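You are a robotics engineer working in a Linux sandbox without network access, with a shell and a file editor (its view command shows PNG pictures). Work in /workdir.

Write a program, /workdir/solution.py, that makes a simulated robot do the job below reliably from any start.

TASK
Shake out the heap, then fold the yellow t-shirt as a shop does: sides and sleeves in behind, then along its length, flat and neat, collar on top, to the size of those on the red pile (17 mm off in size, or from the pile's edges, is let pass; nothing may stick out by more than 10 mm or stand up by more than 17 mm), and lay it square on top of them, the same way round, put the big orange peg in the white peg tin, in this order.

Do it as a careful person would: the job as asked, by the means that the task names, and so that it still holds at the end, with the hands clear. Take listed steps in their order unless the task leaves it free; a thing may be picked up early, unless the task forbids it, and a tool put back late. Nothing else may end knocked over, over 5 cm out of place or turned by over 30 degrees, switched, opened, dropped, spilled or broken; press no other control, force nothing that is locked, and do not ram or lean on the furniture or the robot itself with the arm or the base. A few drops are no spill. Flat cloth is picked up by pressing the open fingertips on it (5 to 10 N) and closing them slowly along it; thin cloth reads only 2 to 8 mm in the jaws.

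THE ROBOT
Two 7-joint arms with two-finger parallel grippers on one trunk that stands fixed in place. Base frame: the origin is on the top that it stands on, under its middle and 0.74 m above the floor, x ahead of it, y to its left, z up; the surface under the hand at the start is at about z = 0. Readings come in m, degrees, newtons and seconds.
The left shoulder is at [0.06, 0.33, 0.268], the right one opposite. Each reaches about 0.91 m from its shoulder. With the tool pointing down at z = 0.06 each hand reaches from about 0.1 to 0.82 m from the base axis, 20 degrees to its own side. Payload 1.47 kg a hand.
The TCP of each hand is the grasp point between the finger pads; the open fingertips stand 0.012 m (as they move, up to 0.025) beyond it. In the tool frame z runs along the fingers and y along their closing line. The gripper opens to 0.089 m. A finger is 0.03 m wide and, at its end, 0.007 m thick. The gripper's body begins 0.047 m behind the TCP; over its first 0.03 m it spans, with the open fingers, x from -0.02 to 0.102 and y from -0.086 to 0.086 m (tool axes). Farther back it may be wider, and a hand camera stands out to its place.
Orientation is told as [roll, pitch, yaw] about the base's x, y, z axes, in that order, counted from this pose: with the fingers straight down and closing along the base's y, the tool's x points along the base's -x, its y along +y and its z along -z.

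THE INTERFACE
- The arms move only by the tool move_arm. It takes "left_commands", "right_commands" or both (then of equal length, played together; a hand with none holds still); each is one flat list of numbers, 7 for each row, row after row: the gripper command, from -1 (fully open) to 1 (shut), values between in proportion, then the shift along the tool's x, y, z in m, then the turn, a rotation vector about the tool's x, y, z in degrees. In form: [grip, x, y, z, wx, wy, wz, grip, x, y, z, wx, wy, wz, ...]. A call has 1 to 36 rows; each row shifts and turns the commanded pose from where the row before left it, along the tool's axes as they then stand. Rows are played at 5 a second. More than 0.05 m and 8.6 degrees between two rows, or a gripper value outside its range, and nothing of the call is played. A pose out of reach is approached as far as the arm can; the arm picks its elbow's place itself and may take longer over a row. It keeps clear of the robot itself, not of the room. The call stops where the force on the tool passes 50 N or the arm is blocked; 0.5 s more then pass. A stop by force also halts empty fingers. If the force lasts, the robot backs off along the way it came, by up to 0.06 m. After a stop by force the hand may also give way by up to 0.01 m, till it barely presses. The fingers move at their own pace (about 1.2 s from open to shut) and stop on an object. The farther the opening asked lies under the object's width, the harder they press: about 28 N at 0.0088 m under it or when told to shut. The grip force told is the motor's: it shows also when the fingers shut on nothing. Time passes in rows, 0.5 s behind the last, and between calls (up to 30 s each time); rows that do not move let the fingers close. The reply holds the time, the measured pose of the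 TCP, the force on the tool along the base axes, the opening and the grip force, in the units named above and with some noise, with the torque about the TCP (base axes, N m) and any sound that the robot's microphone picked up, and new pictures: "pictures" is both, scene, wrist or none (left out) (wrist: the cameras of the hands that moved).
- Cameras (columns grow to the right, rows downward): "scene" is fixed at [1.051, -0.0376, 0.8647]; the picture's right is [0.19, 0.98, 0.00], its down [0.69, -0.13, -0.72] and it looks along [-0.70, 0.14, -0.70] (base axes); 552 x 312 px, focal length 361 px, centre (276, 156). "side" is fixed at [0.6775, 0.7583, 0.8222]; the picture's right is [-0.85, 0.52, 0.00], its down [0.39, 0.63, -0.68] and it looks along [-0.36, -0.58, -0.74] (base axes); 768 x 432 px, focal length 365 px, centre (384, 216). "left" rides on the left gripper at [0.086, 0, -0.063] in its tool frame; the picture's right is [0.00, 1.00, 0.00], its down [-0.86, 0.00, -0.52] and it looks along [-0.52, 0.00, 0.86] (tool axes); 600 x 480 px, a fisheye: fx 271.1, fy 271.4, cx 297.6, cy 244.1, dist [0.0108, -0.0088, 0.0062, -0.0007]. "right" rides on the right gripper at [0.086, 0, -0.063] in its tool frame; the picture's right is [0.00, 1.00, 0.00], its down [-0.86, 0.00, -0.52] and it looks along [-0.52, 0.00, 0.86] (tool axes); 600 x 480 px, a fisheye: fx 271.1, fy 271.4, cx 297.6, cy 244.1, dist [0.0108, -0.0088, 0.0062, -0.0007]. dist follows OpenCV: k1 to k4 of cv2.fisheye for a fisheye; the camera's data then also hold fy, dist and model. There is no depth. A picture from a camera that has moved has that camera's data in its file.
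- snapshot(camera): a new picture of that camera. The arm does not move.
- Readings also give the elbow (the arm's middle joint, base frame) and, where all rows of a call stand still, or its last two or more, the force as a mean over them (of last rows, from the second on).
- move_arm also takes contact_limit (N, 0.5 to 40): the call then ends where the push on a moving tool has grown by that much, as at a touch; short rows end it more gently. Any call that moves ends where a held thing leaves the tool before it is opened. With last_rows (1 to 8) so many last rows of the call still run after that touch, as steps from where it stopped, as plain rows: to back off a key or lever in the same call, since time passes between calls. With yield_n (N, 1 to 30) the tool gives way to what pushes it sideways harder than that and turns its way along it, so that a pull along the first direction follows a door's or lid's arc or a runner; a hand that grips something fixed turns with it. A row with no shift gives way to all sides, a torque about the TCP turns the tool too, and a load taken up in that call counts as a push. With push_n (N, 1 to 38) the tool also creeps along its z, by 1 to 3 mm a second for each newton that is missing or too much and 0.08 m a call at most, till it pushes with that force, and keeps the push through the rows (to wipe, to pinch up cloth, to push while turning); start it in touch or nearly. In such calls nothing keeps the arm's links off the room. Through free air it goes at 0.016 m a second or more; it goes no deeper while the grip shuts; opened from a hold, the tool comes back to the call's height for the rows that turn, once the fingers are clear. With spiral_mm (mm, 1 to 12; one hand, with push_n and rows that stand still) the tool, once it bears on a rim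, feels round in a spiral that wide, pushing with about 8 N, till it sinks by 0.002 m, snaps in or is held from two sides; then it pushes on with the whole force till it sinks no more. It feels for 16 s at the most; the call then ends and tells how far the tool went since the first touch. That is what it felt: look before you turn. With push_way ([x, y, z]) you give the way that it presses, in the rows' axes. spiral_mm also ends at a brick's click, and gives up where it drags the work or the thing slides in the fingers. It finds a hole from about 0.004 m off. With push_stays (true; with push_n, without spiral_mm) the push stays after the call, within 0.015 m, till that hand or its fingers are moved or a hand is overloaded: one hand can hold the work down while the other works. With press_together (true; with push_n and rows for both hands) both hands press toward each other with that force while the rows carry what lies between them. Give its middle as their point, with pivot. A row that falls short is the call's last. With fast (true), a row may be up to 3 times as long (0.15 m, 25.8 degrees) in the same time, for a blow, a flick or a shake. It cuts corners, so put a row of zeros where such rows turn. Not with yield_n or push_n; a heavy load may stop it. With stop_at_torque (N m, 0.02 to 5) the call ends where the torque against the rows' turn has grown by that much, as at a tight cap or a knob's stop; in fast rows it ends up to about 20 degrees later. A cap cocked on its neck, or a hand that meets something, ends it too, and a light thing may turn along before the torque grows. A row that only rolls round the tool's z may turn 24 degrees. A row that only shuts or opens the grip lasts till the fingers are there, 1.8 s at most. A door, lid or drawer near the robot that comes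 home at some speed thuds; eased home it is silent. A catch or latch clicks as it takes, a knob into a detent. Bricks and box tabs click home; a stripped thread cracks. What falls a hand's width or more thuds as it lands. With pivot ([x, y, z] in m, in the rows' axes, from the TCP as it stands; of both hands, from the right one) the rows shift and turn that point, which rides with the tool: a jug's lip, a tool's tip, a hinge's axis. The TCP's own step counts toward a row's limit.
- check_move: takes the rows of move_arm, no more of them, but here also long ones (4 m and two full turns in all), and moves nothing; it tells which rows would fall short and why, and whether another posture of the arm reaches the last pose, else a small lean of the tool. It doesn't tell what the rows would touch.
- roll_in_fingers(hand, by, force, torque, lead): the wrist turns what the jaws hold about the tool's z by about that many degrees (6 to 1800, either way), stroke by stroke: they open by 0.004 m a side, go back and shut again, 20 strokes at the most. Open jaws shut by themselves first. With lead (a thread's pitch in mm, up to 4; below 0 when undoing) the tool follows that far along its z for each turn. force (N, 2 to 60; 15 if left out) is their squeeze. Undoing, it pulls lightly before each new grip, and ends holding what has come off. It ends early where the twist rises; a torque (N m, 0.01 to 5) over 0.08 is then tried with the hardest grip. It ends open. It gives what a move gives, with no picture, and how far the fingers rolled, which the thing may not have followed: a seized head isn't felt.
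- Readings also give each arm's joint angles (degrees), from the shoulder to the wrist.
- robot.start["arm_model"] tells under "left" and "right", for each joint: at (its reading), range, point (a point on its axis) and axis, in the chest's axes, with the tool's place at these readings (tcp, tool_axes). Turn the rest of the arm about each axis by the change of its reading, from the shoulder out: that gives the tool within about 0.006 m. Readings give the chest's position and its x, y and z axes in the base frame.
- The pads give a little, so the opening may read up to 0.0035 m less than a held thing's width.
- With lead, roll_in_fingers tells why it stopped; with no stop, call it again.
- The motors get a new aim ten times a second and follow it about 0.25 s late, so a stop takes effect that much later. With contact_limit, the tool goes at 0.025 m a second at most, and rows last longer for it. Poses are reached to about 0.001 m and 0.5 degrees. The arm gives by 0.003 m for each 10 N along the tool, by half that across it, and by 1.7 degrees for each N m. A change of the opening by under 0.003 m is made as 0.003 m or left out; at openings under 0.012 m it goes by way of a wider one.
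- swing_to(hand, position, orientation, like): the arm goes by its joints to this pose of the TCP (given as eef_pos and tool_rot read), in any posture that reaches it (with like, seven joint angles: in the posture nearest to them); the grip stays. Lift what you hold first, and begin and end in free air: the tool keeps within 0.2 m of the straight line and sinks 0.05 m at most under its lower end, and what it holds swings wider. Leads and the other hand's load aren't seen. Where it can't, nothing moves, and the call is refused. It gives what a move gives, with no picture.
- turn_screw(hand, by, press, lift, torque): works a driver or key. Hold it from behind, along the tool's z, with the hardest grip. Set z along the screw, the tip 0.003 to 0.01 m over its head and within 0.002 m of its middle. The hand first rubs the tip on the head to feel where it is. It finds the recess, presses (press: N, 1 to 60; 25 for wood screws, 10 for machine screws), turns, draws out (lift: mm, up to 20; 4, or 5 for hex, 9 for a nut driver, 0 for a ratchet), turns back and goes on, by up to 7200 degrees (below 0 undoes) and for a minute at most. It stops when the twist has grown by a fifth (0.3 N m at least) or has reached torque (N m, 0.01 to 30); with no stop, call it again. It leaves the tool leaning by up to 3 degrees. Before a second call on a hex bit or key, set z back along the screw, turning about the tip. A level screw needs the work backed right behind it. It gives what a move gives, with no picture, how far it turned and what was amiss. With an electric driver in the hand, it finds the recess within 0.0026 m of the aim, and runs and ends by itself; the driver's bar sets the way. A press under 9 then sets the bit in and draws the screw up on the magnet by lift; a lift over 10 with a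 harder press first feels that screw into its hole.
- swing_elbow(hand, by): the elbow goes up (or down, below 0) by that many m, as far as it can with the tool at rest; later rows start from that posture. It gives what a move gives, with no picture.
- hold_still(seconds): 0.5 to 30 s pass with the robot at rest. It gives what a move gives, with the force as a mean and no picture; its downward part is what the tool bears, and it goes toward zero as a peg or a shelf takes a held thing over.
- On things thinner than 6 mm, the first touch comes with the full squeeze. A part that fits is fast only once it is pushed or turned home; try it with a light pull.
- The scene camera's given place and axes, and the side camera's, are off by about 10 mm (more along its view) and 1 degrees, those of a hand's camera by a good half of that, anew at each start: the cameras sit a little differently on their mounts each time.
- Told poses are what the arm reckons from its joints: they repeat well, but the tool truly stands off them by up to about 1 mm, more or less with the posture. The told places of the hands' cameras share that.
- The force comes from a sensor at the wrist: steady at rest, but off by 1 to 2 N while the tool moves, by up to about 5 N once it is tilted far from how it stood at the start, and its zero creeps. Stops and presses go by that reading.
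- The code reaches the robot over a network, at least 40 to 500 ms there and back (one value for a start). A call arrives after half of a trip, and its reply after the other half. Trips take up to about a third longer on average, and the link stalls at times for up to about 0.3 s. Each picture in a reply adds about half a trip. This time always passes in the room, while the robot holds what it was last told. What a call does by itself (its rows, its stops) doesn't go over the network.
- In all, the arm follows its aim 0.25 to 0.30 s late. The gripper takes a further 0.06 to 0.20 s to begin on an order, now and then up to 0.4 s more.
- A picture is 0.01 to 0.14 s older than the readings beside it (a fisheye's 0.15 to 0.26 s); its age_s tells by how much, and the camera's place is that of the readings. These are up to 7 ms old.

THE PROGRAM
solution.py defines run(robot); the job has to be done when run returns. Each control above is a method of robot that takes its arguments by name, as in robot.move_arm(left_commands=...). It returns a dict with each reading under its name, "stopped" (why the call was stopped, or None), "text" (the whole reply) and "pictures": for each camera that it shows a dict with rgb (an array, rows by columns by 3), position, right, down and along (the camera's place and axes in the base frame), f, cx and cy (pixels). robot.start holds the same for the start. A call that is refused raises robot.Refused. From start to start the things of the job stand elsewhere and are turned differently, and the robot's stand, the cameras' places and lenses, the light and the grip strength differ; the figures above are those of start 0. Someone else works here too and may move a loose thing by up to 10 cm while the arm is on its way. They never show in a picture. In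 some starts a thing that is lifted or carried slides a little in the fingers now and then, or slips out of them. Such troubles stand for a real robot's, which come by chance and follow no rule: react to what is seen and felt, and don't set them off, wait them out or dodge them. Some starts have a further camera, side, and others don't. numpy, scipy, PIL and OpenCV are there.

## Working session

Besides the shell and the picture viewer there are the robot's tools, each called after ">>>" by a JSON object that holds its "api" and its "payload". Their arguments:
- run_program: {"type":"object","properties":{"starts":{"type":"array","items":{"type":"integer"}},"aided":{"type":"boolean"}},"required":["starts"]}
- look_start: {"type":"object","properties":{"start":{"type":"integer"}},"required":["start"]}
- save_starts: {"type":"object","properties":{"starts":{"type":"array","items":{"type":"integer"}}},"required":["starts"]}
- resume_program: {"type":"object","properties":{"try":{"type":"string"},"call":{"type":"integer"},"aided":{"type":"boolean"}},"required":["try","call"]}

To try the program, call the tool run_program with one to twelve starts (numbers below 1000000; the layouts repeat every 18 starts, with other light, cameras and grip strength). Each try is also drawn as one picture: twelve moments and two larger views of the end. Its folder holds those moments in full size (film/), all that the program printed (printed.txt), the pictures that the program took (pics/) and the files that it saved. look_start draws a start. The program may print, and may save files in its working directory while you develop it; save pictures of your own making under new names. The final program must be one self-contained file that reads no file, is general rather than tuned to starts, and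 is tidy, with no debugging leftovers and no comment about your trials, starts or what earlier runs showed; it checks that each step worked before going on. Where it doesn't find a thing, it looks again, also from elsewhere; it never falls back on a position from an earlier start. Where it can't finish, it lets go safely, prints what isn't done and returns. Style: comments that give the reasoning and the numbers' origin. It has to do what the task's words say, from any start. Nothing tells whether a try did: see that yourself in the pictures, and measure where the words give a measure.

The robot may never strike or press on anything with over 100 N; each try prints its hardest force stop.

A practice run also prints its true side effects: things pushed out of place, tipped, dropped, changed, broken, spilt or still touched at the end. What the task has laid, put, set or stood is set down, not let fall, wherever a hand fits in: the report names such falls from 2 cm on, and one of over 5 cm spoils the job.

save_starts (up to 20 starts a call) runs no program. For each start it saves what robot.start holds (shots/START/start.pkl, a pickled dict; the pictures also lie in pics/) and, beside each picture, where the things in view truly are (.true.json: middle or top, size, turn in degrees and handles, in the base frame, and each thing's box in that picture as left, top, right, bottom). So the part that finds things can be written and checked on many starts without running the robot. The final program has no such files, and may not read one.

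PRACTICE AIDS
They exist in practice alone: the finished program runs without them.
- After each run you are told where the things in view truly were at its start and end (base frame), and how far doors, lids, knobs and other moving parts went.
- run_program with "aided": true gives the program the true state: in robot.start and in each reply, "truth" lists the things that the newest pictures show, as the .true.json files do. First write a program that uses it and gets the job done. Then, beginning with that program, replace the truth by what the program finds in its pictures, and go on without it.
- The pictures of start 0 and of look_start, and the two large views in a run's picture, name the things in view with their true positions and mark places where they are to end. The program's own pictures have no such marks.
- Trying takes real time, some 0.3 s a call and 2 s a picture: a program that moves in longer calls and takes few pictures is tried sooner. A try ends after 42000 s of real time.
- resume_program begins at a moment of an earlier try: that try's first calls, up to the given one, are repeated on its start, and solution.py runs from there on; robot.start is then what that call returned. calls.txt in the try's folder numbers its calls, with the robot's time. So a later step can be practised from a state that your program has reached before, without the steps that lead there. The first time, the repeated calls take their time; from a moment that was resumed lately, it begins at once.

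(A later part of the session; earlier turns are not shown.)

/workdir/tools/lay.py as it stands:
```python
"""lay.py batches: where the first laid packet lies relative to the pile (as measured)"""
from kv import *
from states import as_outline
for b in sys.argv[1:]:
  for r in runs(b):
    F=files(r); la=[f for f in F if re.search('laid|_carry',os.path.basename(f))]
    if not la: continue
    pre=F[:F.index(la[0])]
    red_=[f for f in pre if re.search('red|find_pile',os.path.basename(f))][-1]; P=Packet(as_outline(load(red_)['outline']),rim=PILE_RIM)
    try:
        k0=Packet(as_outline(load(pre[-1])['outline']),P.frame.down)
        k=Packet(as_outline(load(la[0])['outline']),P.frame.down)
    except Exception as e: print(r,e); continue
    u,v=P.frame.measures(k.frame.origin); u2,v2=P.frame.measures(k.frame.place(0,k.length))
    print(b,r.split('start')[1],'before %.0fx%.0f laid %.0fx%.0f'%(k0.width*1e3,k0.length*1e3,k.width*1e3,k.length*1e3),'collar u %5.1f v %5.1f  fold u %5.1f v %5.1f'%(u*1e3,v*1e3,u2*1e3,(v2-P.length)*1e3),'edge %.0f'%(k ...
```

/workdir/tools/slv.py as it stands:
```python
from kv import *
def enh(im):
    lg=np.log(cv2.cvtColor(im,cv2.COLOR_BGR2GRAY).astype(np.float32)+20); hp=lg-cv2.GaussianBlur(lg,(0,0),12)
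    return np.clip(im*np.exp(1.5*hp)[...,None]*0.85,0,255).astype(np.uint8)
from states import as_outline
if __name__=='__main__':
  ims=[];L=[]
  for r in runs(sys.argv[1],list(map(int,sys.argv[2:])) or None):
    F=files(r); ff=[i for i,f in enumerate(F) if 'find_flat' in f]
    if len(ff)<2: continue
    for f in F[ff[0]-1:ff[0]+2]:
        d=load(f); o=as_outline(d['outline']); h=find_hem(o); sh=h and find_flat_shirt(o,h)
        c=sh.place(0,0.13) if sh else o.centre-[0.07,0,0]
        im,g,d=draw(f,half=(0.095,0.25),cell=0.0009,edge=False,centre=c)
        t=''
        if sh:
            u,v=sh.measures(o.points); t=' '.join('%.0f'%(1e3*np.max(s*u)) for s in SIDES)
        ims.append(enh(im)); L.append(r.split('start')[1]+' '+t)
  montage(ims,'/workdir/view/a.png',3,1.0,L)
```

>>> {"api": "run_program", "payload": {"starts": [432,434,435,438,441,442,443,444,445,446,448,449]}}

```text
start 432: the program ran to its end; ended at 436 s after 179 calls; force stops 0; side effects: none; picture: runs/035_start432/film.png
truly, at the start (base frame, m): yellow t-shirt middle [0.572, 0.541, 0.032], its own corners (two of the hem, then the upper outer ends) [[0.494, 0.527, 0.001], [0.565, 0.544, 0.001], [0.633, 0.45, 0.001], [0.508, 0.611, 0.001]], the middle of its top edge [0.658, 0.529, 0.005], 20% lying open; big orange peg middle [0.241, -0.28, 0.008], turned 5.0 degrees; white peg tin top [0.376, -0.403, 0.004], turned 172.0 degrees; folded red t-shirt middle [0.24, 0.526, 0.031], turned -110.0 degrees; white peg tin middle [0.376, -0.403, 0.03], turned -98.0 degrees; teal swim shorts middle [0.545, -0.371, 0.031], its own corners (two of the hem, then the upper outer ends) [[0.502, -0.339, 0.001], [0.531, -0.451, 0.001], [0.578, -0.413, 0.004], [0.599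, -0.378, 0.001]], the middle of its top edge [0.655, -0.394, 0.02], 24% lying open; folded red t-shirt middle [0.236, 0.533, 0.01], turned -112.0 degrees
truly, at the end (base frame, m): yellow t-shirt middle [0.235, 0.539, 0.053], its own corners (two of the hem, then the upper outer ends) [[0.317, 0.55, 0.055], [0.298, 0.499, 0.052], [0.247, 0.47, 0.055], [0.262, 0.5, 0.062]], the middle of its top edge [0.346, 0.509, 0.043], 29% lying open; big orange peg middle [0.377, -0.4, 0.012], turned -88.0 degrees; white peg tin top [0.376, -0.403, 0.004], turned 172.0 degrees; white peg tin middle [0.376, -0.403, 0.03], turned -98.0 degrees; teal swim shorts middle [0.545, -0.371, 0.031], its own corners (two of the hem, then the upper outer ends) [[0.502, -0.339, 0.001], [0.531, -0.451, 0.001], [0.578, -0.413, 0.004], [0.599, -0.378, 0.001]], the middle of its top edge [0.655, -0.394, 0.02], 24% lying open; folded red t-shirt middle [0.245, 0.543, 0.031], turned -104.0 degrees; folded red t-shirt middle [0.244, 0.546, 0.01], turned -105.0 degrees

start 434: the program ran to its end; ended at 451 s after 183 calls; force stops 0; side effects: none; picture: runs/035_start434/film.png
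truly, at the start (base frame, m): yellow t-shirt middle [0.523, 0.473, 0.032], its own corners (two of the hem, then the upper outer ends) [[0.444, 0.483, 0.001], [0.517, 0.477, 0.001], [0.553, 0.367, 0.001], [0.483, 0.558, 0.001]], the middle of its top edge [0.601, 0.435, 0.005], 21% lying open; big orange peg middle [0.212, -0.23, 0.008], turned 10.0 degrees; white peg tin top [0.324, -0.349, 0.004], turned 161.0 degrees; folded red t-shirt middle [0.205, 0.546, 0.031], turned -82.0 degrees; folded red t-shirt middle [0.199, 0.551, 0.01], turned -84.0 degrees; white peg tin middle [0.324, -0.349, 0.03], turned -109.0 degrees; teal swim shorts middle [0.495, -0.37, 0.031], its own corners (two of the hem, then the upper outer ends) [[0.452, -0.339, 0.001], [0.482, -0.451, 0.001], [0.528, -0.412, 0.004], [0.549, -0.378, 0.001]], the middle of its top edge [0.605, -0.394, 0.02], 24% lying open
truly, at the end (base frame, m): yellow t-shirt middle [0.189, 0.54, 0.053], its own corners (two of the hem, then the upper outer ends) [[0.276, 0.592, 0.048], [0.288, 0.526, 0.053], [0.22, 0.575, 0.054], [0.151, 0.622, 0.048]], the middle of its top edge [0.299, 0.557, 0.043], 28% lying open; big orange peg middle [0.325, -0.347, 0.012], turned -90.0 degrees; white peg tin top [0.324, -0.349, 0.004], turned 161.0 degrees; white peg tin middle [0.324, -0.349, 0.03], turned -109.0 degrees; teal swim shorts middle [0.495, -0.37, 0.031], its own corners (two of the hem, then the upper outer ends) [[0.452, -0.339, 0.001], [0.482, -0.451, 0.001], [0.528, -0.412, 0.004], [0.549, -0.378, 0.001]], the middle of its top edge [0.605, -0.394, 0.02], 24% lying open; folded red t-shirt middle [0.201, 0.536, 0.031], turned -81.0 degrees; folded red t-shirt middle [0.199, 0.54, 0.01], turned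 -80.0 degrees

start 435: the program ran to its end; ended at 451 s after 177 calls; force stops 0; side effects: none; picture: runs/035_start435/film.png
truly, at the start (base frame, m): yellow t-shirt middle [0.621, 0.594, 0.032], its own corners (two of the hem, then the upper outer ends) [[0.541, 0.592, 0.001], [0.614, 0.598, 0.001], [0.667, 0.494, 0.001], [0.568, 0.673, 0.001]], the middle of its top edge [0.704, 0.568, 0.005], 21% lying open; big orange peg middle [0.297, -0.214, 0.008], turned 7.0 degrees; white peg tin top [0.399, -0.333, 0.004], turned -173.0 degrees; teal swim shorts middle [0.595, -0.321, 0.031], its own corners (two of the hem, then the upper outer ends) [[0.552, -0.289, 0.001], [0.581, -0.401, 0.001], [0.628, -0.363, 0.004], [0.649, -0.329, 0.001]], the middle of its top edge [0.705, -0.344, 0.02], 24% lying open; white peg tin middle [0.399, -0.333, 0.03], turned -83.0 degrees; folded red t-shirt middle [0.335, 0.575, 0.031], turned -90.0 degrees
truly, at the end (base frame, m): yellow t-shirt middle [0.342, 0.573, 0.053], its own corners (two of the hem, then the upper outer ends) [[0.411, 0.604, 0.064], [0.431, 0.551, 0.059], [0.371, 0.601, 0.062], [0.354, 0.623, 0.05]], the middle of its top edge [0.448, 0.567, 0.043], 28% lying open; big orange peg middle [0.399, -0.33, 0.012], turned -93.0 degrees; white peg tin top [0.399, -0.333, 0.004], turned -173.0 degrees; white peg tin middle [0.399, -0.333, 0.03], turned -83.0 degrees; teal swim shorts middle [0.595, -0.321, 0.031], its own corners (two of the hem, then the upper outer ends) [[0.552, -0.289, 0.001], [0.581, -0.401, 0.001], [0.628, -0.363, 0.004], [0.649, -0.329, 0.001]], the middle of its top edge [0.705, -0.344, 0.02], 24% lying open; folded red t-shirt middle [0.348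, 0.571, 0.031], turned -88.0 degrees; folded red t-shirt middle [0.342, 0.575, 0.01], turned -88.0 degrees

start 438: the program ran to its end; ended at 361 s after 157 calls; force stops 0; side effects: none; picture: runs/035_start438/film.png
truly, at the start (base frame, m): yellow t-shirt middle [0.579, 0.568, 0.032], its own corners (two of the hem, then the upper outer ends) [[0.5, 0.558, 0.001], [0.572, 0.571, 0.001], [0.635, 0.473, 0.001], [0.519, 0.641, 0.001]], the middle of its top edge [0.664, 0.551, 0.005], 21% lying open; big orange peg middle [0.312, -0.164, 0.008], turned -1.0 degrees; white peg tin top [0.39, -0.268, 0.004], turned 177.0 degrees; folded red t-shirt middle [0.359, 0.661, 0.031], turned -92.0 degrees; white peg tin middle [0.39, -0.268, 0.03], turned -93.0 degrees; folded red t-shirt middle [0.353, 0.667, 0.01], turned -95.0 degrees
truly, at the end (base frame, m): yellow t-shirt middle [0.349, 0.669, 0.055], its own corners (two of the hem, then the upper outer ends) [[0.437, 0.692, 0.051], [0.406, 0.641, 0.062], [0.392, 0.709, 0.068], [0.356, 0.724, 0.056]], the middle of its top edge [0.463, 0.664, 0.043], 27% lying open; big orange peg middle [0.394, -0.268, 0.012], turned -89.0 degrees; white peg tin top [0.392, -0.269, 0.004], turned 177.0 degrees; white peg tin middle [0.392, -0.269, 0.03], turned -93.0 degrees; teal swim shorts middle [0.595, -0.271, 0.031], its own corners (two of the hem, then the upper outer ends) [[0.552, -0.239, 0.001], [0.581, -0.351, 0.001], [0.628, -0.313, 0.004], [0.649, -0.279, 0.001]], the middle of its top edge [0.705, -0.294, 0.02], 24% lying open; folded red t-shirt middle [0.361, 0.665, 0.031], turned -90.0 degrees; folded red t-shirt middle [0.355, 0.669, 0.01], turned -90.0 degrees

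start 441: the program ran to its end; ended at 362 s after 149 calls; force stops 0; side effects: none; picture: runs/035_start441/film.png
truly, at the start (base frame, m): yellow t-shirt middle [0.605, 0.409, 0.032], its own corners (two of the hem, then the upper outer ends) [[0.526, 0.404, 0.001], [0.598, 0.413, 0.001], [0.655, 0.311, 0.001], [0.55, 0.486, 0.001]], the middle of its top edge [0.689, 0.387, 0.005], 21% lying open; big orange peg middle [0.301, -0.406, 0.008], turned -10.0 degrees; white peg tin top [0.366, -0.536, 0.004], turned 156.0 degrees; folded red t-shirt middle [0.294, 0.398, 0.031], turned -77.0 degrees; folded red t-shirt middle [0.287, 0.402, 0.01], turned -80.0 degrees; white peg tin middle [0.366, -0.536, 0.03], turned -114.0 degrees; teal swim shorts middle [0.595, -0.521, 0.031], its own corners (two of the hem, then the upper outer ends) [[0.552, -0.489, 0.001], [0.581, -0.601, 0.001], [0.628, -0.563, 0.004], [0.648, -0.529, 0.001]], the middle of its top edge [0.705, -0.544, 0.02], 24% lying open
truly, at the end (base frame, m): yellow t-shirt middle [0.29, 0.392, 0.053], its own corners (two of the hem, then the upper outer ends) [[0.373, 0.439, 0.05], [0.378, 0.391, 0.052], [0.307, 0.362, 0.053], [0.331, 0.355, 0.057]], the middle of its top edge [0.397, 0.432, 0.043], 28% lying open; big orange peg middle [0.364, -0.536, 0.012], turned -91.0 degrees; white peg tin top [0.365, -0.537, 0.004], turned 156.0 degrees; white peg tin middle [0.365, -0.537, 0.03], turned -114.0 degrees; folded red t-shirt middle [0.295, 0.398, 0.031], turned -75.0 degrees; folded red t-shirt middle [0.286, 0.4, 0.01], turned -76.0 degrees; teal swim shorts middle [0.595, -0.521, 0.031], its own corners (two of the hem, then the upper outer ends) [[0.552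, -0.489, 0.001], [0.581, -0.601, 0.001], [0.628, -0.563, 0.004], [0.648, -0.529, 0.001]], the middle of its top edge [0.705, -0.544, 0.02], 24% lying open

start 442: the program ran to its end; ended at 406 s after 176 calls; force stops 0; side effects: none; picture: runs/035_start442/film.png
truly, at the start (base frame, m): yellow t-shirt middle [0.442, 0.66, 0.032], its own corners (two of the hem, then the upper outer ends) [[0.364, 0.646, 0.001], [0.435, 0.663, 0.001], [0.503, 0.569, 0.001], [0.378, 0.73, 0.001]], the middle of its top edge [0.528, 0.648, 0.005], 20% lying open; big orange peg middle [0.155, -0.18, 0.008], turned -3.0 degrees; white peg tin top [0.266, -0.276, 0.004], turned 161.0 degrees; orange hand towel middle [0.69, 0.252, 0.573], its own corners [[0.686, 0.401, 0.428], [0.672, 0.108, 0.423], [0.693, 0.104, 0.432], [0.698, 0.401, 0.427]], 5% lying open; folded red t-shirt middle [0.168, 0.646, 0.031], turned -90.0 degrees; teal swim shorts middle [0.445, -0.27, 0.031], its own corners (two of the hem, then the upper outer ends) [[0.402, -0.239, 0.001], [0.431, -0.351, 0.001], [0.478, -0.313, 0.004], [0.499, -0.278, 0.001]], the middle of its top edge [0.555, -0.294, 0.02], 24% lying open; folded red t-shirt middle [0.162, 0.651, 0.01], turned -93.0 degrees
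truly, at the end (base frame, m): yellow t-shirt middle [0.157, 0.636, 0.053], its own corners (two of the hem, then the upper outer ends) [[0.246, 0.684, 0.051], [0.226, 0.626, 0.05], [0.18, 0.597, 0.052], [0.218, 0.614, 0.066]], the middle of its top edge [0.27, 0.646, 0.043], 28% lying open; big orange peg middle [0.268, -0.275, 0.012], turned -92.0 degrees; white peg tin top [0.268, -0.275, 0.004], turned 161.0 degrees; white peg tin middle [0.268, -0.275, 0.03], turned -109.0 degrees; teal swim shorts middle [0.445, -0.27, 0.031], its own corners (two of the hem, then the upper outer ends) [[0.402, -0.239, 0.001], [0.431, -0.351, 0.001], [0.478, -0.313, 0.004], [0.499, -0.278, 0.001]], the middle of its top edge [0.555, -0.294, 0.02], 24% lying open; folded red t-shirt middle [0.165, 0.641, 0.031], turned -85.0 degrees; folded red t-shirt middle [0.162, 0.643, 0.01], turned -86.0 degrees

start 443: the program ran to its end; ended at 434 s after 158 calls; force stops 0; side effects: none; picture: runs/035_start443/film.png
truly, at the start (base frame, m): yellow t-shirt middle [0.585, 0.316, 0.032], its own corners (two of the hem, then the upper outer ends) [[0.507, 0.331, 0.001], [0.58, 0.321, 0.001], [0.61, 0.209, 0.001], [0.55, 0.404, 0.001]], the middle of its top edge [0.661, 0.274, 0.005], 21% lying open; big orange peg middle [0.297, -0.511, 0.008], turned -9.0 degrees; white peg tin top [0.368, -0.626, 0.004], turned 142.0 degrees; folded red t-shirt middle [0.345, 0.264, 0.031], turned -94.0 degrees; folded red t-shirt middle [0.339, 0.27, 0.01], turned -96.0 degrees
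truly, at the end (base frame, m): yellow t-shirt middle [0.337, 0.276, 0.053], its own corners (two of the hem, then the upper outer ends) [[0.428, 0.284, 0.051], [0.419, 0.242, 0.05], [0.374, 0.31, 0.064], [0.351, 0.33, 0.053]], the middle of its top edge [0.451, 0.284, 0.043], 27% lying open; big orange peg middle [0.368, -0.625, 0.012], turned -92.0 degrees; white peg tin top [0.369, -0.626, 0.004], turned 142.0 degrees; white peg tin middle [0.369, -0.626, 0.03], turned -128.0 degrees; folded red t-shirt middle [0.347, 0.27, 0.031], turned -90.0 degrees; folded red t-shirt middle [0.34, 0.273, 0.01], turned -91.0 degrees; teal swim shorts middle [0.595, -0.621, 0.031], its own corners (two of the hem, then the upper outer ends) [[0.552, -0.589, 0.001], [0.581, -0.701, 0.001], [0.628, -0.663, 0.004], [0.648, -0.629, 0.001]], the middle of its top edge [0.705, -0.644, 0.02], 24% lying open

start 444: the program ran to its end; ended at 378 s after 158 calls; force stops 0; side effects: none; picture: runs/035_start444/film.png
truly, at the start (base frame, m): yellow t-shirt middle [0.559, 0.18, 0.032], its own corners (two of the hem, then the upper outer ends) [[0.48, 0.173, 0.001], [0.552, 0.184, 0.001], [0.612, 0.083, 0.001], [0.501, 0.255, 0.001]], the middle of its top edge [0.643, 0.161, 0.005], 21% lying open; big orange peg middle [0.259, -0.538, 0.008], turned -23.0 degrees; white peg tin top [0.297, -0.671, 0.004], turned -124.0 degrees; orange hand towel middle [0.79, -0.148, 0.573], its own corners [[0.786, 0.001, 0.428], [0.772, -0.292, 0.423], [0.793, -0.296, 0.432], [0.798, 0.001, 0.427]], 5% lying open; folded red t-shirt middle [0.301, 0.196, 0.031], turned -77.0 degrees; folded red t-shirt middle [0.293, 0.2, 0.01], turned -79.0 degrees
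truly, at the end (base frame, m): yellow t-shirt middle [0.305, 0.22, 0.053], its own corners (two of the hem, then the upper outer ends) [[0.389, 0.259, 0.052], [0.387, 0.217, 0.05], [0.348, 0.177, 0.054], [0.311, 0.27, 0.05]], the middle of its top edge [0.414, 0.244, 0.043], 28% lying open; big orange peg middle [0.297, -0.67, 0.012], turned -88.0 degrees; white peg tin top [0.297, -0.67, 0.004], turned -124.0 degrees; white peg tin middle [0.297, -0.67, 0.03], turned -34.0 degrees; folded red t-shirt middle [0.313, 0.221, 0.031], turned -81.0 degrees; folded red t-shirt middle [0.297, 0.22, 0.01], turned -79.0 degrees; teal swim shorts middle [0.545, -0.671, 0.031], its own corners (two of the hem, then the upper outer ends) [[0.502, -0.639, 0.001], [0.531, -0.751, 0.001], [0.578, -0.713, 0.004], [0.598, -0.678, 0.001]], the middle of its top edge [0.655, -0.694, 0.02], 24% lying open

start 445: the program ran to its end; ended at 463 s after 191 calls; force stops 0; side effects: none; picture: runs/035_start445/film.png
truly, at the start (base frame, m): yellow t-shirt middle [0.541, 0.174, 0.032], its own corners (two of the hem, then the upper outer ends) [[0.462, 0.185, 0.001], [0.535, 0.179, 0.001], [0.57, 0.068, 0.001], [0.502, 0.26, 0.001]], the middle of its top edge [0.619, 0.136, 0.005], 21% lying open; big orange peg middle [0.248, -0.556, 0.008], turned 19.0 degrees; folded red t-shirt middle [0.291, 0.216, 0.031], turned -102.0 degrees; white peg tin middle [0.294, -0.683, 0.03], turned 20.0 degrees; folded red t-shirt middle [0.286, 0.222, 0.01], turned -105.0 degrees
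truly, at the end (base frame, m): yellow t-shirt middle [0.277, 0.216, 0.053], its own corners (two of the hem, then the upper outer ends) [[0.361, 0.23, 0.053], [0.35, 0.171, 0.054], [0.307, 0.158, 0.054], [0.341, 0.179, 0.064]], the middle of its top edge [0.392, 0.223, 0.043], 28% lying open; big orange peg middle [0.295, -0.681, 0.012], turned -88.0 degrees; white peg tin top [0.294, -0.684, 0.004], turned -71.0 degrees; white peg tin middle [0.294, -0.684, 0.03], turned 19.0 degrees; folded red t-shirt middle [0.286, 0.214, 0.031], turned -96.0 degrees; folded red t-shirt middle [0.285, 0.217, 0.01], turned -96.0 degrees; teal swim shorts middle [0.545, -0.671, 0.031], its own corners (two of the hem, then the upper outer ends) [[0.502, -0.639, 0.001], [0.531, -0.751, 0.001], [0.578, -0.713, 0.004], [0.598, -0.678, 0.001]], the middle of its top edge [0.655, -0.694, 0.02], 24% lying open
truly, parts that move: brown carton left bottom flap turns from 90 (shut) to 0 (open) degrees: 0 at the start, 0 to 0 on the way, 0 at the end

start 446: the program ran to its end; ended at 451 s after 184 calls; force stops 0; side effects: none; picture: runs/035_start446/film.png
truly, at the start (base frame, m): yellow t-shirt middle [0.526, 0.562, 0.032], its own corners (two of the hem, then the upper outer ends) [[0.447, 0.559, 0.001], [0.52, 0.566, 0.001], [0.574, 0.463, 0.001], [0.473, 0.64, 0.001]], the middle of its top edge [0.61, 0.538, 0.005], 21% lying open; big orange peg middle [0.201, -0.185, 0.008], turned -3.0 degrees; white peg tin top [0.3, -0.32, 0.004], turned -145.0 degrees; folded red t-shirt middle [0.24, 0.601, 0.031], turned -82.0 degrees; folded red t-shirt middle [0.233, 0.606, 0.01], turned -85.0 degrees; orange hand towel middle [0.74, 0.202,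 0.573], its own corners [[0.736, 0.351, 0.428], [0.722, 0.058, 0.423], [0.743, 0.054, 0.432], [0.748, 0.351, 0.427]], 5% lying open; teal swim shorts middle [0.495, -0.321, 0.031], its own corners (two of the hem, then the upper outer ends) [[0.452, -0.289, 0.001], [0.481, -0.401, 0.001], [0.528, -0.363, 0.004], [0.549, -0.328, 0.001]], the middle of its top edge [0.605, -0.344, 0.02], 24% lying open
truly, at the end (base frame, m): yellow t-shirt middle [0.217, 0.6, 0.053], its own corners (two of the hem, then the upper outer ends) [[0.305, 0.634, 0.06], [0.313, 0.582, 0.057], [0.262, 0.642, 0.053], [0.145, 0.647, 0.051]], the middle of its top edge [0.325, 0.608, 0.048], 28% lying open; big orange peg middle [0.299, -0.318, 0.012], turned -90.0 degrees; white peg tin top [0.3, -0.321, 0.004], turned -145.0 degrees; white peg tin middle [0.3, -0.321, 0.03], turned -55.0 degrees; teal swim shorts middle [0.495, -0.321, 0.031], its own corners (two of the hem, then the upper outer ends) [[0.452, -0.289, 0.001], [0.481, -0.401, 0.001], [0.528, -0.363, 0.004], [0.549, -0.328, 0.001]], the middle of its top edge [0.605, -0.344, 0.02], 24% lying open; folded red t-shirt middle [0.232, 0.6, 0.031], turned -81.0 degrees

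start 448: the program ran to its end; ended at 403 s after 147 calls; force stops 0; side effects: none; picture: runs/035_start448/film.png
truly, at the start (base frame, m): yellow t-shirt middle [0.605, 0.315, 0.032], its own corners (two of the hem, then the upper outer ends) [[0.527, 0.329, 0.001], [0.599, 0.32, 0.001], [0.631, 0.208, 0.001], [0.569, 0.402, 0.001]], the middle of its top edge [0.682, 0.274, 0.005], 21% lying open; big orange peg middle [0.296, -0.533, 0.008], turned -4.0 degrees; white peg tin top [0.433, -0.628, 0.004], turned -176.0 degrees; orange hand towel middle [0.84, -0.098, 0.573], its own corners [[0.836, 0.051, 0.428], [0.822, -0.242, 0.423], [0.843, -0.246, 0.432], [0.848, 0.051, 0.427]], 5% lying open
truly, at the end (base frame, m): yellow t-shirt middle [0.322, 0.323, 0.053], its own corners (two of the hem, then the upper outer ends) [[0.406, 0.35, 0.061], [0.407, 0.299, 0.052], [0.329, 0.279, 0.056], [0.319, 0.379, 0.05]], the middle of its top edge [0.436, 0.323, 0.043], 28% lying open; big orange peg middle [0.432, -0.628, 0.012], turned -92.0 degrees; white peg tin top [0.433, -0.628, 0.004], turned -176.0 degrees; white peg tin middle [0.433, -0.628, 0.03], turned -86.0 degrees; folded red t-shirt middle [0.332, 0.324, 0.031], turned -91.0 degrees; teal swim shorts middle [0.595, -0.621, 0.031], its own corners (two of the hem, then the upper outer ends) [[0.552, -0.589, 0.001], [0.581, -0.701, 0.001], [0.628, -0.663, 0.004], [0.648, -0.629, 0.001]], the middle of its top edge [0.705, -0.644, 0.02], 24% lying open; folded red t-shirt middle [0.32, 0.328, 0.01], turned -90.0 degrees

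start 449: the program ran to its end; ended at 462 s after 166 calls; force stops 0; side effects: none; picture: runs/035_start449/film.png
truly, at the start (base frame, m): yellow t-shirt middle [0.557, 0.663, 0.032], its own corners (two of the hem, then the upper outer ends) [[0.479, 0.651, 0.001], [0.55, 0.666, 0.001], [0.616, 0.57, 0.001], [0.495, 0.734, 0.001]], the middle of its top edge [0.643, 0.649, 0.005], 20% lying open; big orange peg middle [0.257, -0.135, 0.008], turned -9.0 degrees; white peg tin top [0.315, -0.302, 0.004], turned -172.0 degrees; folded red t-shirt middle [0.289, 0.621, 0.031], turned -61.0 degrees; folded red t-shirt middle [0.281, 0.623, 0.01], turned -64.0 degrees
truly, at the end (base frame, m): yellow t-shirt middle [0.278, 0.606, 0.053], its own corners (two of the hem, then the upper outer ends) [[0.337, 0.673, 0.048], [0.348, 0.633, 0.045], [0.304, 0.643, 0.051], [0.344, 0.6, 0.057]], the middle of its top edge [0.378, 0.667, 0.043], 30% lying open; big orange peg middle [0.315, -0.301, 0.012], turned -92.0 degrees; white peg tin top [0.316, -0.302, 0.004], turned -172.0 degrees; white peg tin middle [0.316, -0.302, 0.03], turned -82.0 degrees; teal swim shorts middle [0.545, -0.271, 0.031], its own corners (two of the hem, then the upper outer ends) [[0.502, -0.239, 0.001], [0.531, -0.351, 0.001], [0.578, -0.313, 0.004], [0.599, -0.278, 0.001]], the middle of its top edge [0.655, -0.294, 0.02], 24% lying open; folded red t-shirt middle [0.284, 0.614, 0.031], turned -59.0 degrees; folded red t-shirt middle [0.273, 0.613, 0.01], turned -60.0 degrees
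```

```bash
cd /workdir/tools; for s in 432 434 435 438 441 442 443 444 445 446 448 449; do echo "== $s: $(cat ../runs/035_start$s/printed.txt | tr '\n' '|')"; done; (timeout 560 python3 pure.py 035 432 434 435 438 441 442 > /tmp/p1.txt 2>&1 &  timeout 560 python3 pure.py 035 443 444 445 446 448 449 > /tmp/p2.txt 2>&1; wait); cat /tmp/p1.txt /tmp/p2.txt
```

```text
== 432: 
== 434: 
== 435: 
== 438: 
== 441: 
== 442: 
== 443: 
== 444: 
== 445: 
== 446: 
== 448: 
== 449: 
432 lane 0.005 red shi shi shi shi shi shi shi shi pac red red red pac lai lai lai lai lai lai v v v v v
434 lane 0.050 red shi shi shi shi shi shi shi shi pac red red red pac lai lai lai lai lai lai v v v v v
435 lane 0.070 red shi shi shi shi shi shi shi shi pac red red red pac lai lai lai lai lai v v v v v
438 lane 0.120 red shi shi shi shi shi shi shi shi pac red red pac lai lai lai lai v v v v v v
441 lane 0.000 red shi shi shi shi shi shi shi shi pac red red pac lai lai lai lai v v v v v
442 lane 0.105 red shi shi shi shi shi shi shi shi pac red red red pac lai lai lai lai lai v v v v v
443 lane -0.095 red shi shi shi shi shi shi shi shi shi pac red red pac lai lai lai lai v v v v v
444 lane -0.165 red shi shi shi shi shi shi shi shi shi pac red red pac lai lai lai lai v v v v v
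445 lane -0.155 red shi shi shi shi shi shi shi shi shi pac red red red pac lai lai lai lai lai lai lai v v v v v
446 lane 0.095 red shi shi shi shi shi shi shi shi pac red red red pac lai lai lai lai lai lai v v v v v v
448 lane -0.055 red shi shi shi shi shi shi shi shi pac red red pac lai lai lai lai v v v v v
449 lane 0.145 red shi shi shi shi shi shi shi shi pac red red pac lai lai lai lai lai v v v v v v
```

```bash
cd /workdir/tools; cat fin.py | head -60; python3 fin.py 035; python3 lay.py 035
```

```text
"""fin.py batch [starts]: every laid view with outline, measured against the pile as last seen"""
from kv import *
from slv import enh
from states import as_outline
ims=[];L=[]
for r in runs(sys.argv[1],list(map(int,sys.argv[2:])) or None):
    F=files(r); la=[f for f in F if 'laid' in f]
    if not la: continue
    red_=[f for f in F[:F.index(la[0])] if 'red' in f][-1]; P=Packet(as_outline(load(red_)['outline']),rim=PILE_RIM)
    row=[]
    for f in la:
        d=load(f); o=as_outline(d['outline'])
        try: k=Packet(o,P.frame.down)
        except Setback: continue
        still=np.linalg.norm(k.pose.origin-P.pose.origin)<.035
        print(r.split('start')[1],os.path.basename(f)[1:3],'size %.0f x %.0f ext %.0f x %.0f out %.1f'%(k.width*1e3,k.length*1e3,*(k.extent*1e3),k.sticks_out*1e3),('edge %.1f (pile %.0f x %.0f)'%(k.edge_miss(P)*1e3,P.width*1e3,P.length*1e3)) if still else '')
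        im,g,_=draw(f,half=(.145,.125),cell=.001,edge=False); im=enh(im)
        cv2.polylines(im,[g.pixels(d['outline']).round().astype(np.int32)],True,(255,0,0),1)
        if still: cv2.polylines(im,[g.pixels(P.pose.place(np.array([-1,1,1,-1])*.0945,np.array([-1,-1,1,1])*.1145)).round().astype(np.int32)],True,(0,0,255),1)
        row.append((im,r.split('start')[1]+' '+os.path.basename(f)[1:3],still))
    st=[x for x in row if x[2]]
    for x in ([st[0],st[-1]] if st else [])+[row[-1]]: ims.append(x[0]); L.append(x[1])
montage(ims,'/workdir/view/a.png',6,1.0,L)
432 15 size 186 x 230 ext 194 x 229 out 5.4 edge 7.9 (pile 188 x 226)
432 16 size 184 x 230 ext 191 x 228 out 5.2 edge 4.8 (pile 188 x 226)
432 17 size 188 x 233 ext 195 x 232 out 4.8 edge 8.9 (pile 188 x 226)
432 18 size 187 x 232 ext 195 x 231 out 5.5 edge 8.9 (pile 188 x 226)
432 19 size 188 x 232 ext 196 x 231 out 5.3 
432 20 size 188 x 232 ext 196 x 232 out 5.5 
434 15 size 192 x 225 ext 195 x 223 out 2.8 edge 10.2 (pile 188 x 227)
434 16 size 188 x 227 ext 192 x 226 out 3.9 edge 7.0 (pile 188 x 227)
434 17 size 192 x 227 ext 195 x 226 out 2.8 edge 7.4 (pile 188 x 227)
434 18 size 192 x 226 ext 195 x 225 out 2.6 edge 7.7 (pile 188 x 227)
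434 19 size 193 x 227 ext 196 x 226 out 3.0 
434 20 size 193 x 228 ext 196 x 227 out 2.7 
435 15 size 195 x 218 ext 206 x 217 out 7.0 edge 12.5 (pile 189 x 228)
435 16 size 193 x 218 ext 199 x 217 out 4.2 edge 6.9 (pile 189 x 228)
435 17 size 195 x 218 ext 202 x 217 out 5.5 edge 8.1 (pile 189 x 228)
435 18 size 196 x 218 ext 202 x 217 out 4.3 edge 8.1 (pile 189 x 228)
435 19 size 195 x 220 ext 204 x 219 out 6.0 
438 14 size 176 x 228 ext 183 x 227 out 4.9 edge 7.6 (pile 189 x 228)
438 15 size 178 x 231 ext 185 x 230 out 4.8 edge 6.2 (pile 189 x 228)
438 16 size 177 x 231 ext 183 x 230 out 4.8 edge 7.2 (pile 189 x 228)
438 17 size 178 x 231 ext 186 x 230 out 5.3 
441 14 size 188 x 227 ext 192 x 225 out 3.1 edge 4.6 (pile 189 x 229)
441 15 size 189 x 226 ext 193 x 225 out 2.8 edge 5.0 (pile 189 x 229)
441 16 size 191 x 226 ext 193 x 225 out 2.3 edge 5.1 (pile 189 x 229)
441 17 size 190 x 227 ext 193 x 226 out 2.9 
442 15 size 182 x 225 ext 190 x 230 out 7.2 edge 7.2 (pile 188 x 229)
442 16 size 185 x 226 ext 191 x 226 out 5.1 edge 5.0 (pile 188 x 229)
442 17 size 183 x 226 ext 191 x 229 out 5.1 edge 5.8 (pile 188 x 229)
442 18 size 186 x 227 ext 192 x 228 out 4.8 
442 19 size 187 x 233 ext 192 x 236 out 4.8 
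443 15 size 177 x 226 ext 184 x 226 out 5.7 edge 9.1 (pile 187 x 227)
443 16 size 178 x 225 ext 185 x 226 out 4.7 edge 8.0 (pile 187 x 227)
443 17 size 178 x 226 ext 184 x 227 out 3.8 edge 8.3 (pile 187 x 227)
443 18 size 176 x 226 ext 181 x 227 out 3.3 
444 15 size 176 x 228 ext 183 x 228 out 5.3 edge 8.2 (pile 188 x 229)
444 16 size 178 x 229 ext 186 x 229 out 5.8 edge 7.5 (pile 188 x 229)
444 17 size 178 x 229 ext 186 x 230 out 5.6 edge 7.0 (pile 188 x 229)
444 18 size 178 x 229 ext 185 x 230 out 5.8 
445 16 size 181 x 233 ext 194 x 232 out 8.6 edge 14.9 (pile 188 x 228)
445 17 size 181 x 234 ext 189 x 233 out 7.0 edge 11.0 (pile 188 x 228)
445 18 size 183 x 233 ext 193 x 232 out 6.2 edge 14.6 (pile 188 x 228)
445 19 size 182 x 233 ext 189 x 233 out 5.2 edge 6.2 (pile 188 x 228)
445 20 size 182 x 234 ext 189 x 233 out 5.6 edge 6.7 (pile 188 x 228)
445 21 size 182 x 234 ext 190 x 233 out 5.9 
445 22 size 184 x 234 ext 190 x 233 out 4.9 
446 15 size 189 x 222 ext 199 x 220 out 6.2 edge 10.9 (pile 189 x 228)
446 16 size 188 x 221 ext 192 x 220 out 4.0 edge 10.6 (pile 189 x 228)
446 17 size 187 x 220 ext 195 x 219 out 5.2 edge 11.1 (pile 189 x 228)
446 18 size 187 x 221 ext 195 x 221 out 5.0 edge 10.4 (pile 189 x 228)
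446 19 size 187 x 219 ext 194 x 219 out 5.0 
446 20 size 188 x 221 ext 195 x 220 out 4.6 
448 14 size 181 x 230 ext 188 x 229 out 4.2 edge 5.9 (pile 188 x 226)
448 15 size 185 x 229 ext 191 x 229 out 4.0 edge 4.2 (pile 188 x 226)
448 16 size 185 x 227 ext 191 x 227 out 4.2 edge 4.2 (pile 188 x 226)
448 17 size 185 x 233 ext 188 x 231 out 3.6 
449 14 size 190 x 235 ext 198 x 236 out 5.9 edge 8.4 (pile 189 x 229)
449 15 size 188 x 235 ext 195 x 235 out 5.2 edge 6.3 (pile 189 x 229)
449 16 size 191 x 233 ext 199 x 234 out 6.3 edge 7.6 (pile 189 x 229)
449 17 size 191 x 235 ext 199 x 236 out 6.7 edge 8.1 (pile 189 x 229)
449 18 size 191 x 236 ext 199 x 235 out 6.0 
035 432 before 180x225 laid 186x230 collar u   5.2 v  -2.5  fold u   0.4 v   0.9 edge 8 pile [0.365 0.242]
035 434 before 183x217 laid 192x225 collar u  -7.4 v   3.7  fold u  -2.5 v   0.9 edge 10 pile [0.367 0.282]
035 435 before 186x217 laid 195x218 collar u   2.9 v   5.5  fold u  -1.4 v  -4.5 edge 12 pile [0.371 0.31 ]
035 438 before 175x226 laid 176x228 collar u   0.9 v   2.0  fold u  -0.8 v   2.8 edge 8 pile [0.358 0.361]
035 441 before 180x224 laid 188x227 collar u   2.7 v  -1.3  fold u   3.0 v  -3.2 edge 5 pile [0.341 0.215]
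035 442 before 184x219 laid 182x225 collar u  -0.3 v   3.4  fold u   4.2 v  -0.8 edge 7 pile [0.343 0.334]
035 443 before 171x225 laid 177x226 collar u  -3.7 v   2.1  fold u  -2.2 v   1.1 edge 9 pile [0.353 0.111]
035 444 before 175x222 laid 176x228 collar u   2.1 v  -0.5  fold u  -2.4 v  -1.8 edge 8 pile [0.341 0.061]
035 445 before 182x232 laid 181x233 collar u -11.3 v  -1.1  fold u   1.9 v   4.0 edge 15 pile [0.36  0.072]
035 446 before 180x218 laid 189x222 collar u   4.5 v   8.6  fold u  -1.0 v   1.7 edge 11 pile [0.364 0.347]
035 448 before 180x229 laid 181x230 collar u   2.7 v  -2.6  fold u   2.6 v   1.3 edge 6 pile [0.344 0.166]
035 449 before 174x230 laid 190x235 collar u   4.0 v  -4.0  fold u   3.5 v   2.2 edge 8 pile [0.357 0.375]
```

View /workdir/view/a.png

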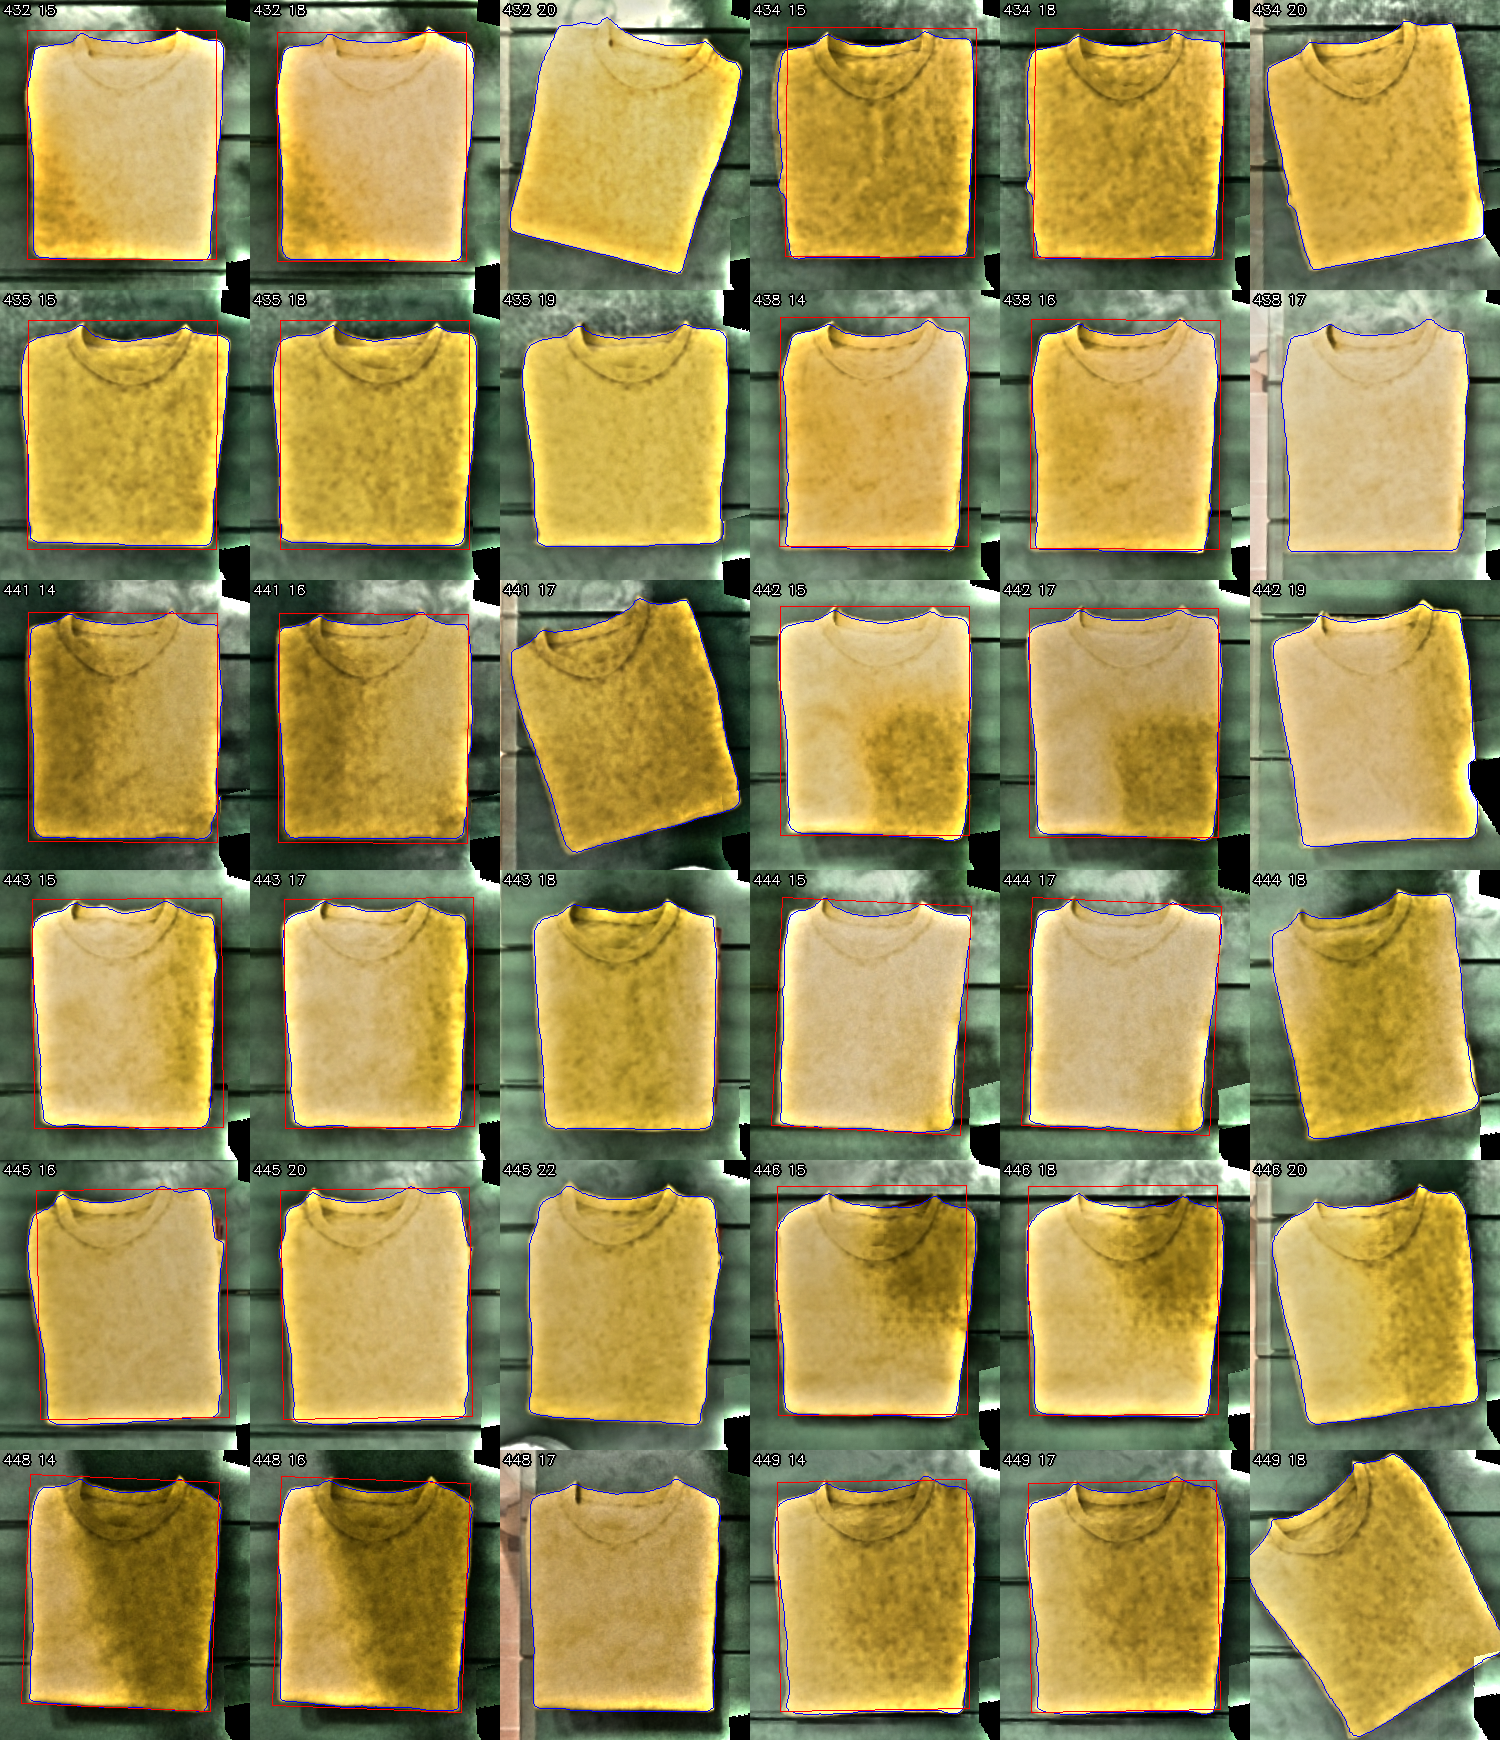

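```bash
cd /workdir/tools; cat hs2.py | head -50; cp ../view/a.png ../view/fin035.png; ls ../view | head -30
```

```text
"""hs2.py batch: heights from the last laid pair"""
from hm import *
b=sys.argv[1]; S=list(map(int,sys.argv[2:])) or None; ims=[];L=[]
for r in runs(b,S):
    F=[f for f in files(r,'laid') if len(load(f)['V'])==2]
    if not F: continue
    fl=.042
    im,c,h,q=show(F[-1],fl,half=(0.14,0.125),cell=.001)
    m=morph(yellow(*hsv(im[...,::-1].copy())),cv2.MORPH_ERODE,12)&(q>.3); hh=ndimage.median_filter(h,7)[m]-fl
    ims+=[im,c]; L+=[r.split('start')[1],'med %.0f p99 %.0f n%.0f%%'%(np.median(hh)*1e3,np.percentile(hh,99)*1e3,m.sum()/340)]
montage(ims,'/workdir/view/a.png',6,1.0,L)
a.png
b.png
bleach.pkl
bleach_top.pkl
fin034.png
fin035.png
hs034.png
left.png
log0.txt
log1.txt
log16.txt
log3.txt
log7.txt
pale.pkl
scene.png
side.png
```

```bash
cd /workdir/tools; timeout 560 python3 hs2.py 035; cp ../view/a.png ../view/hs035.png
```

```text
(no output)
```

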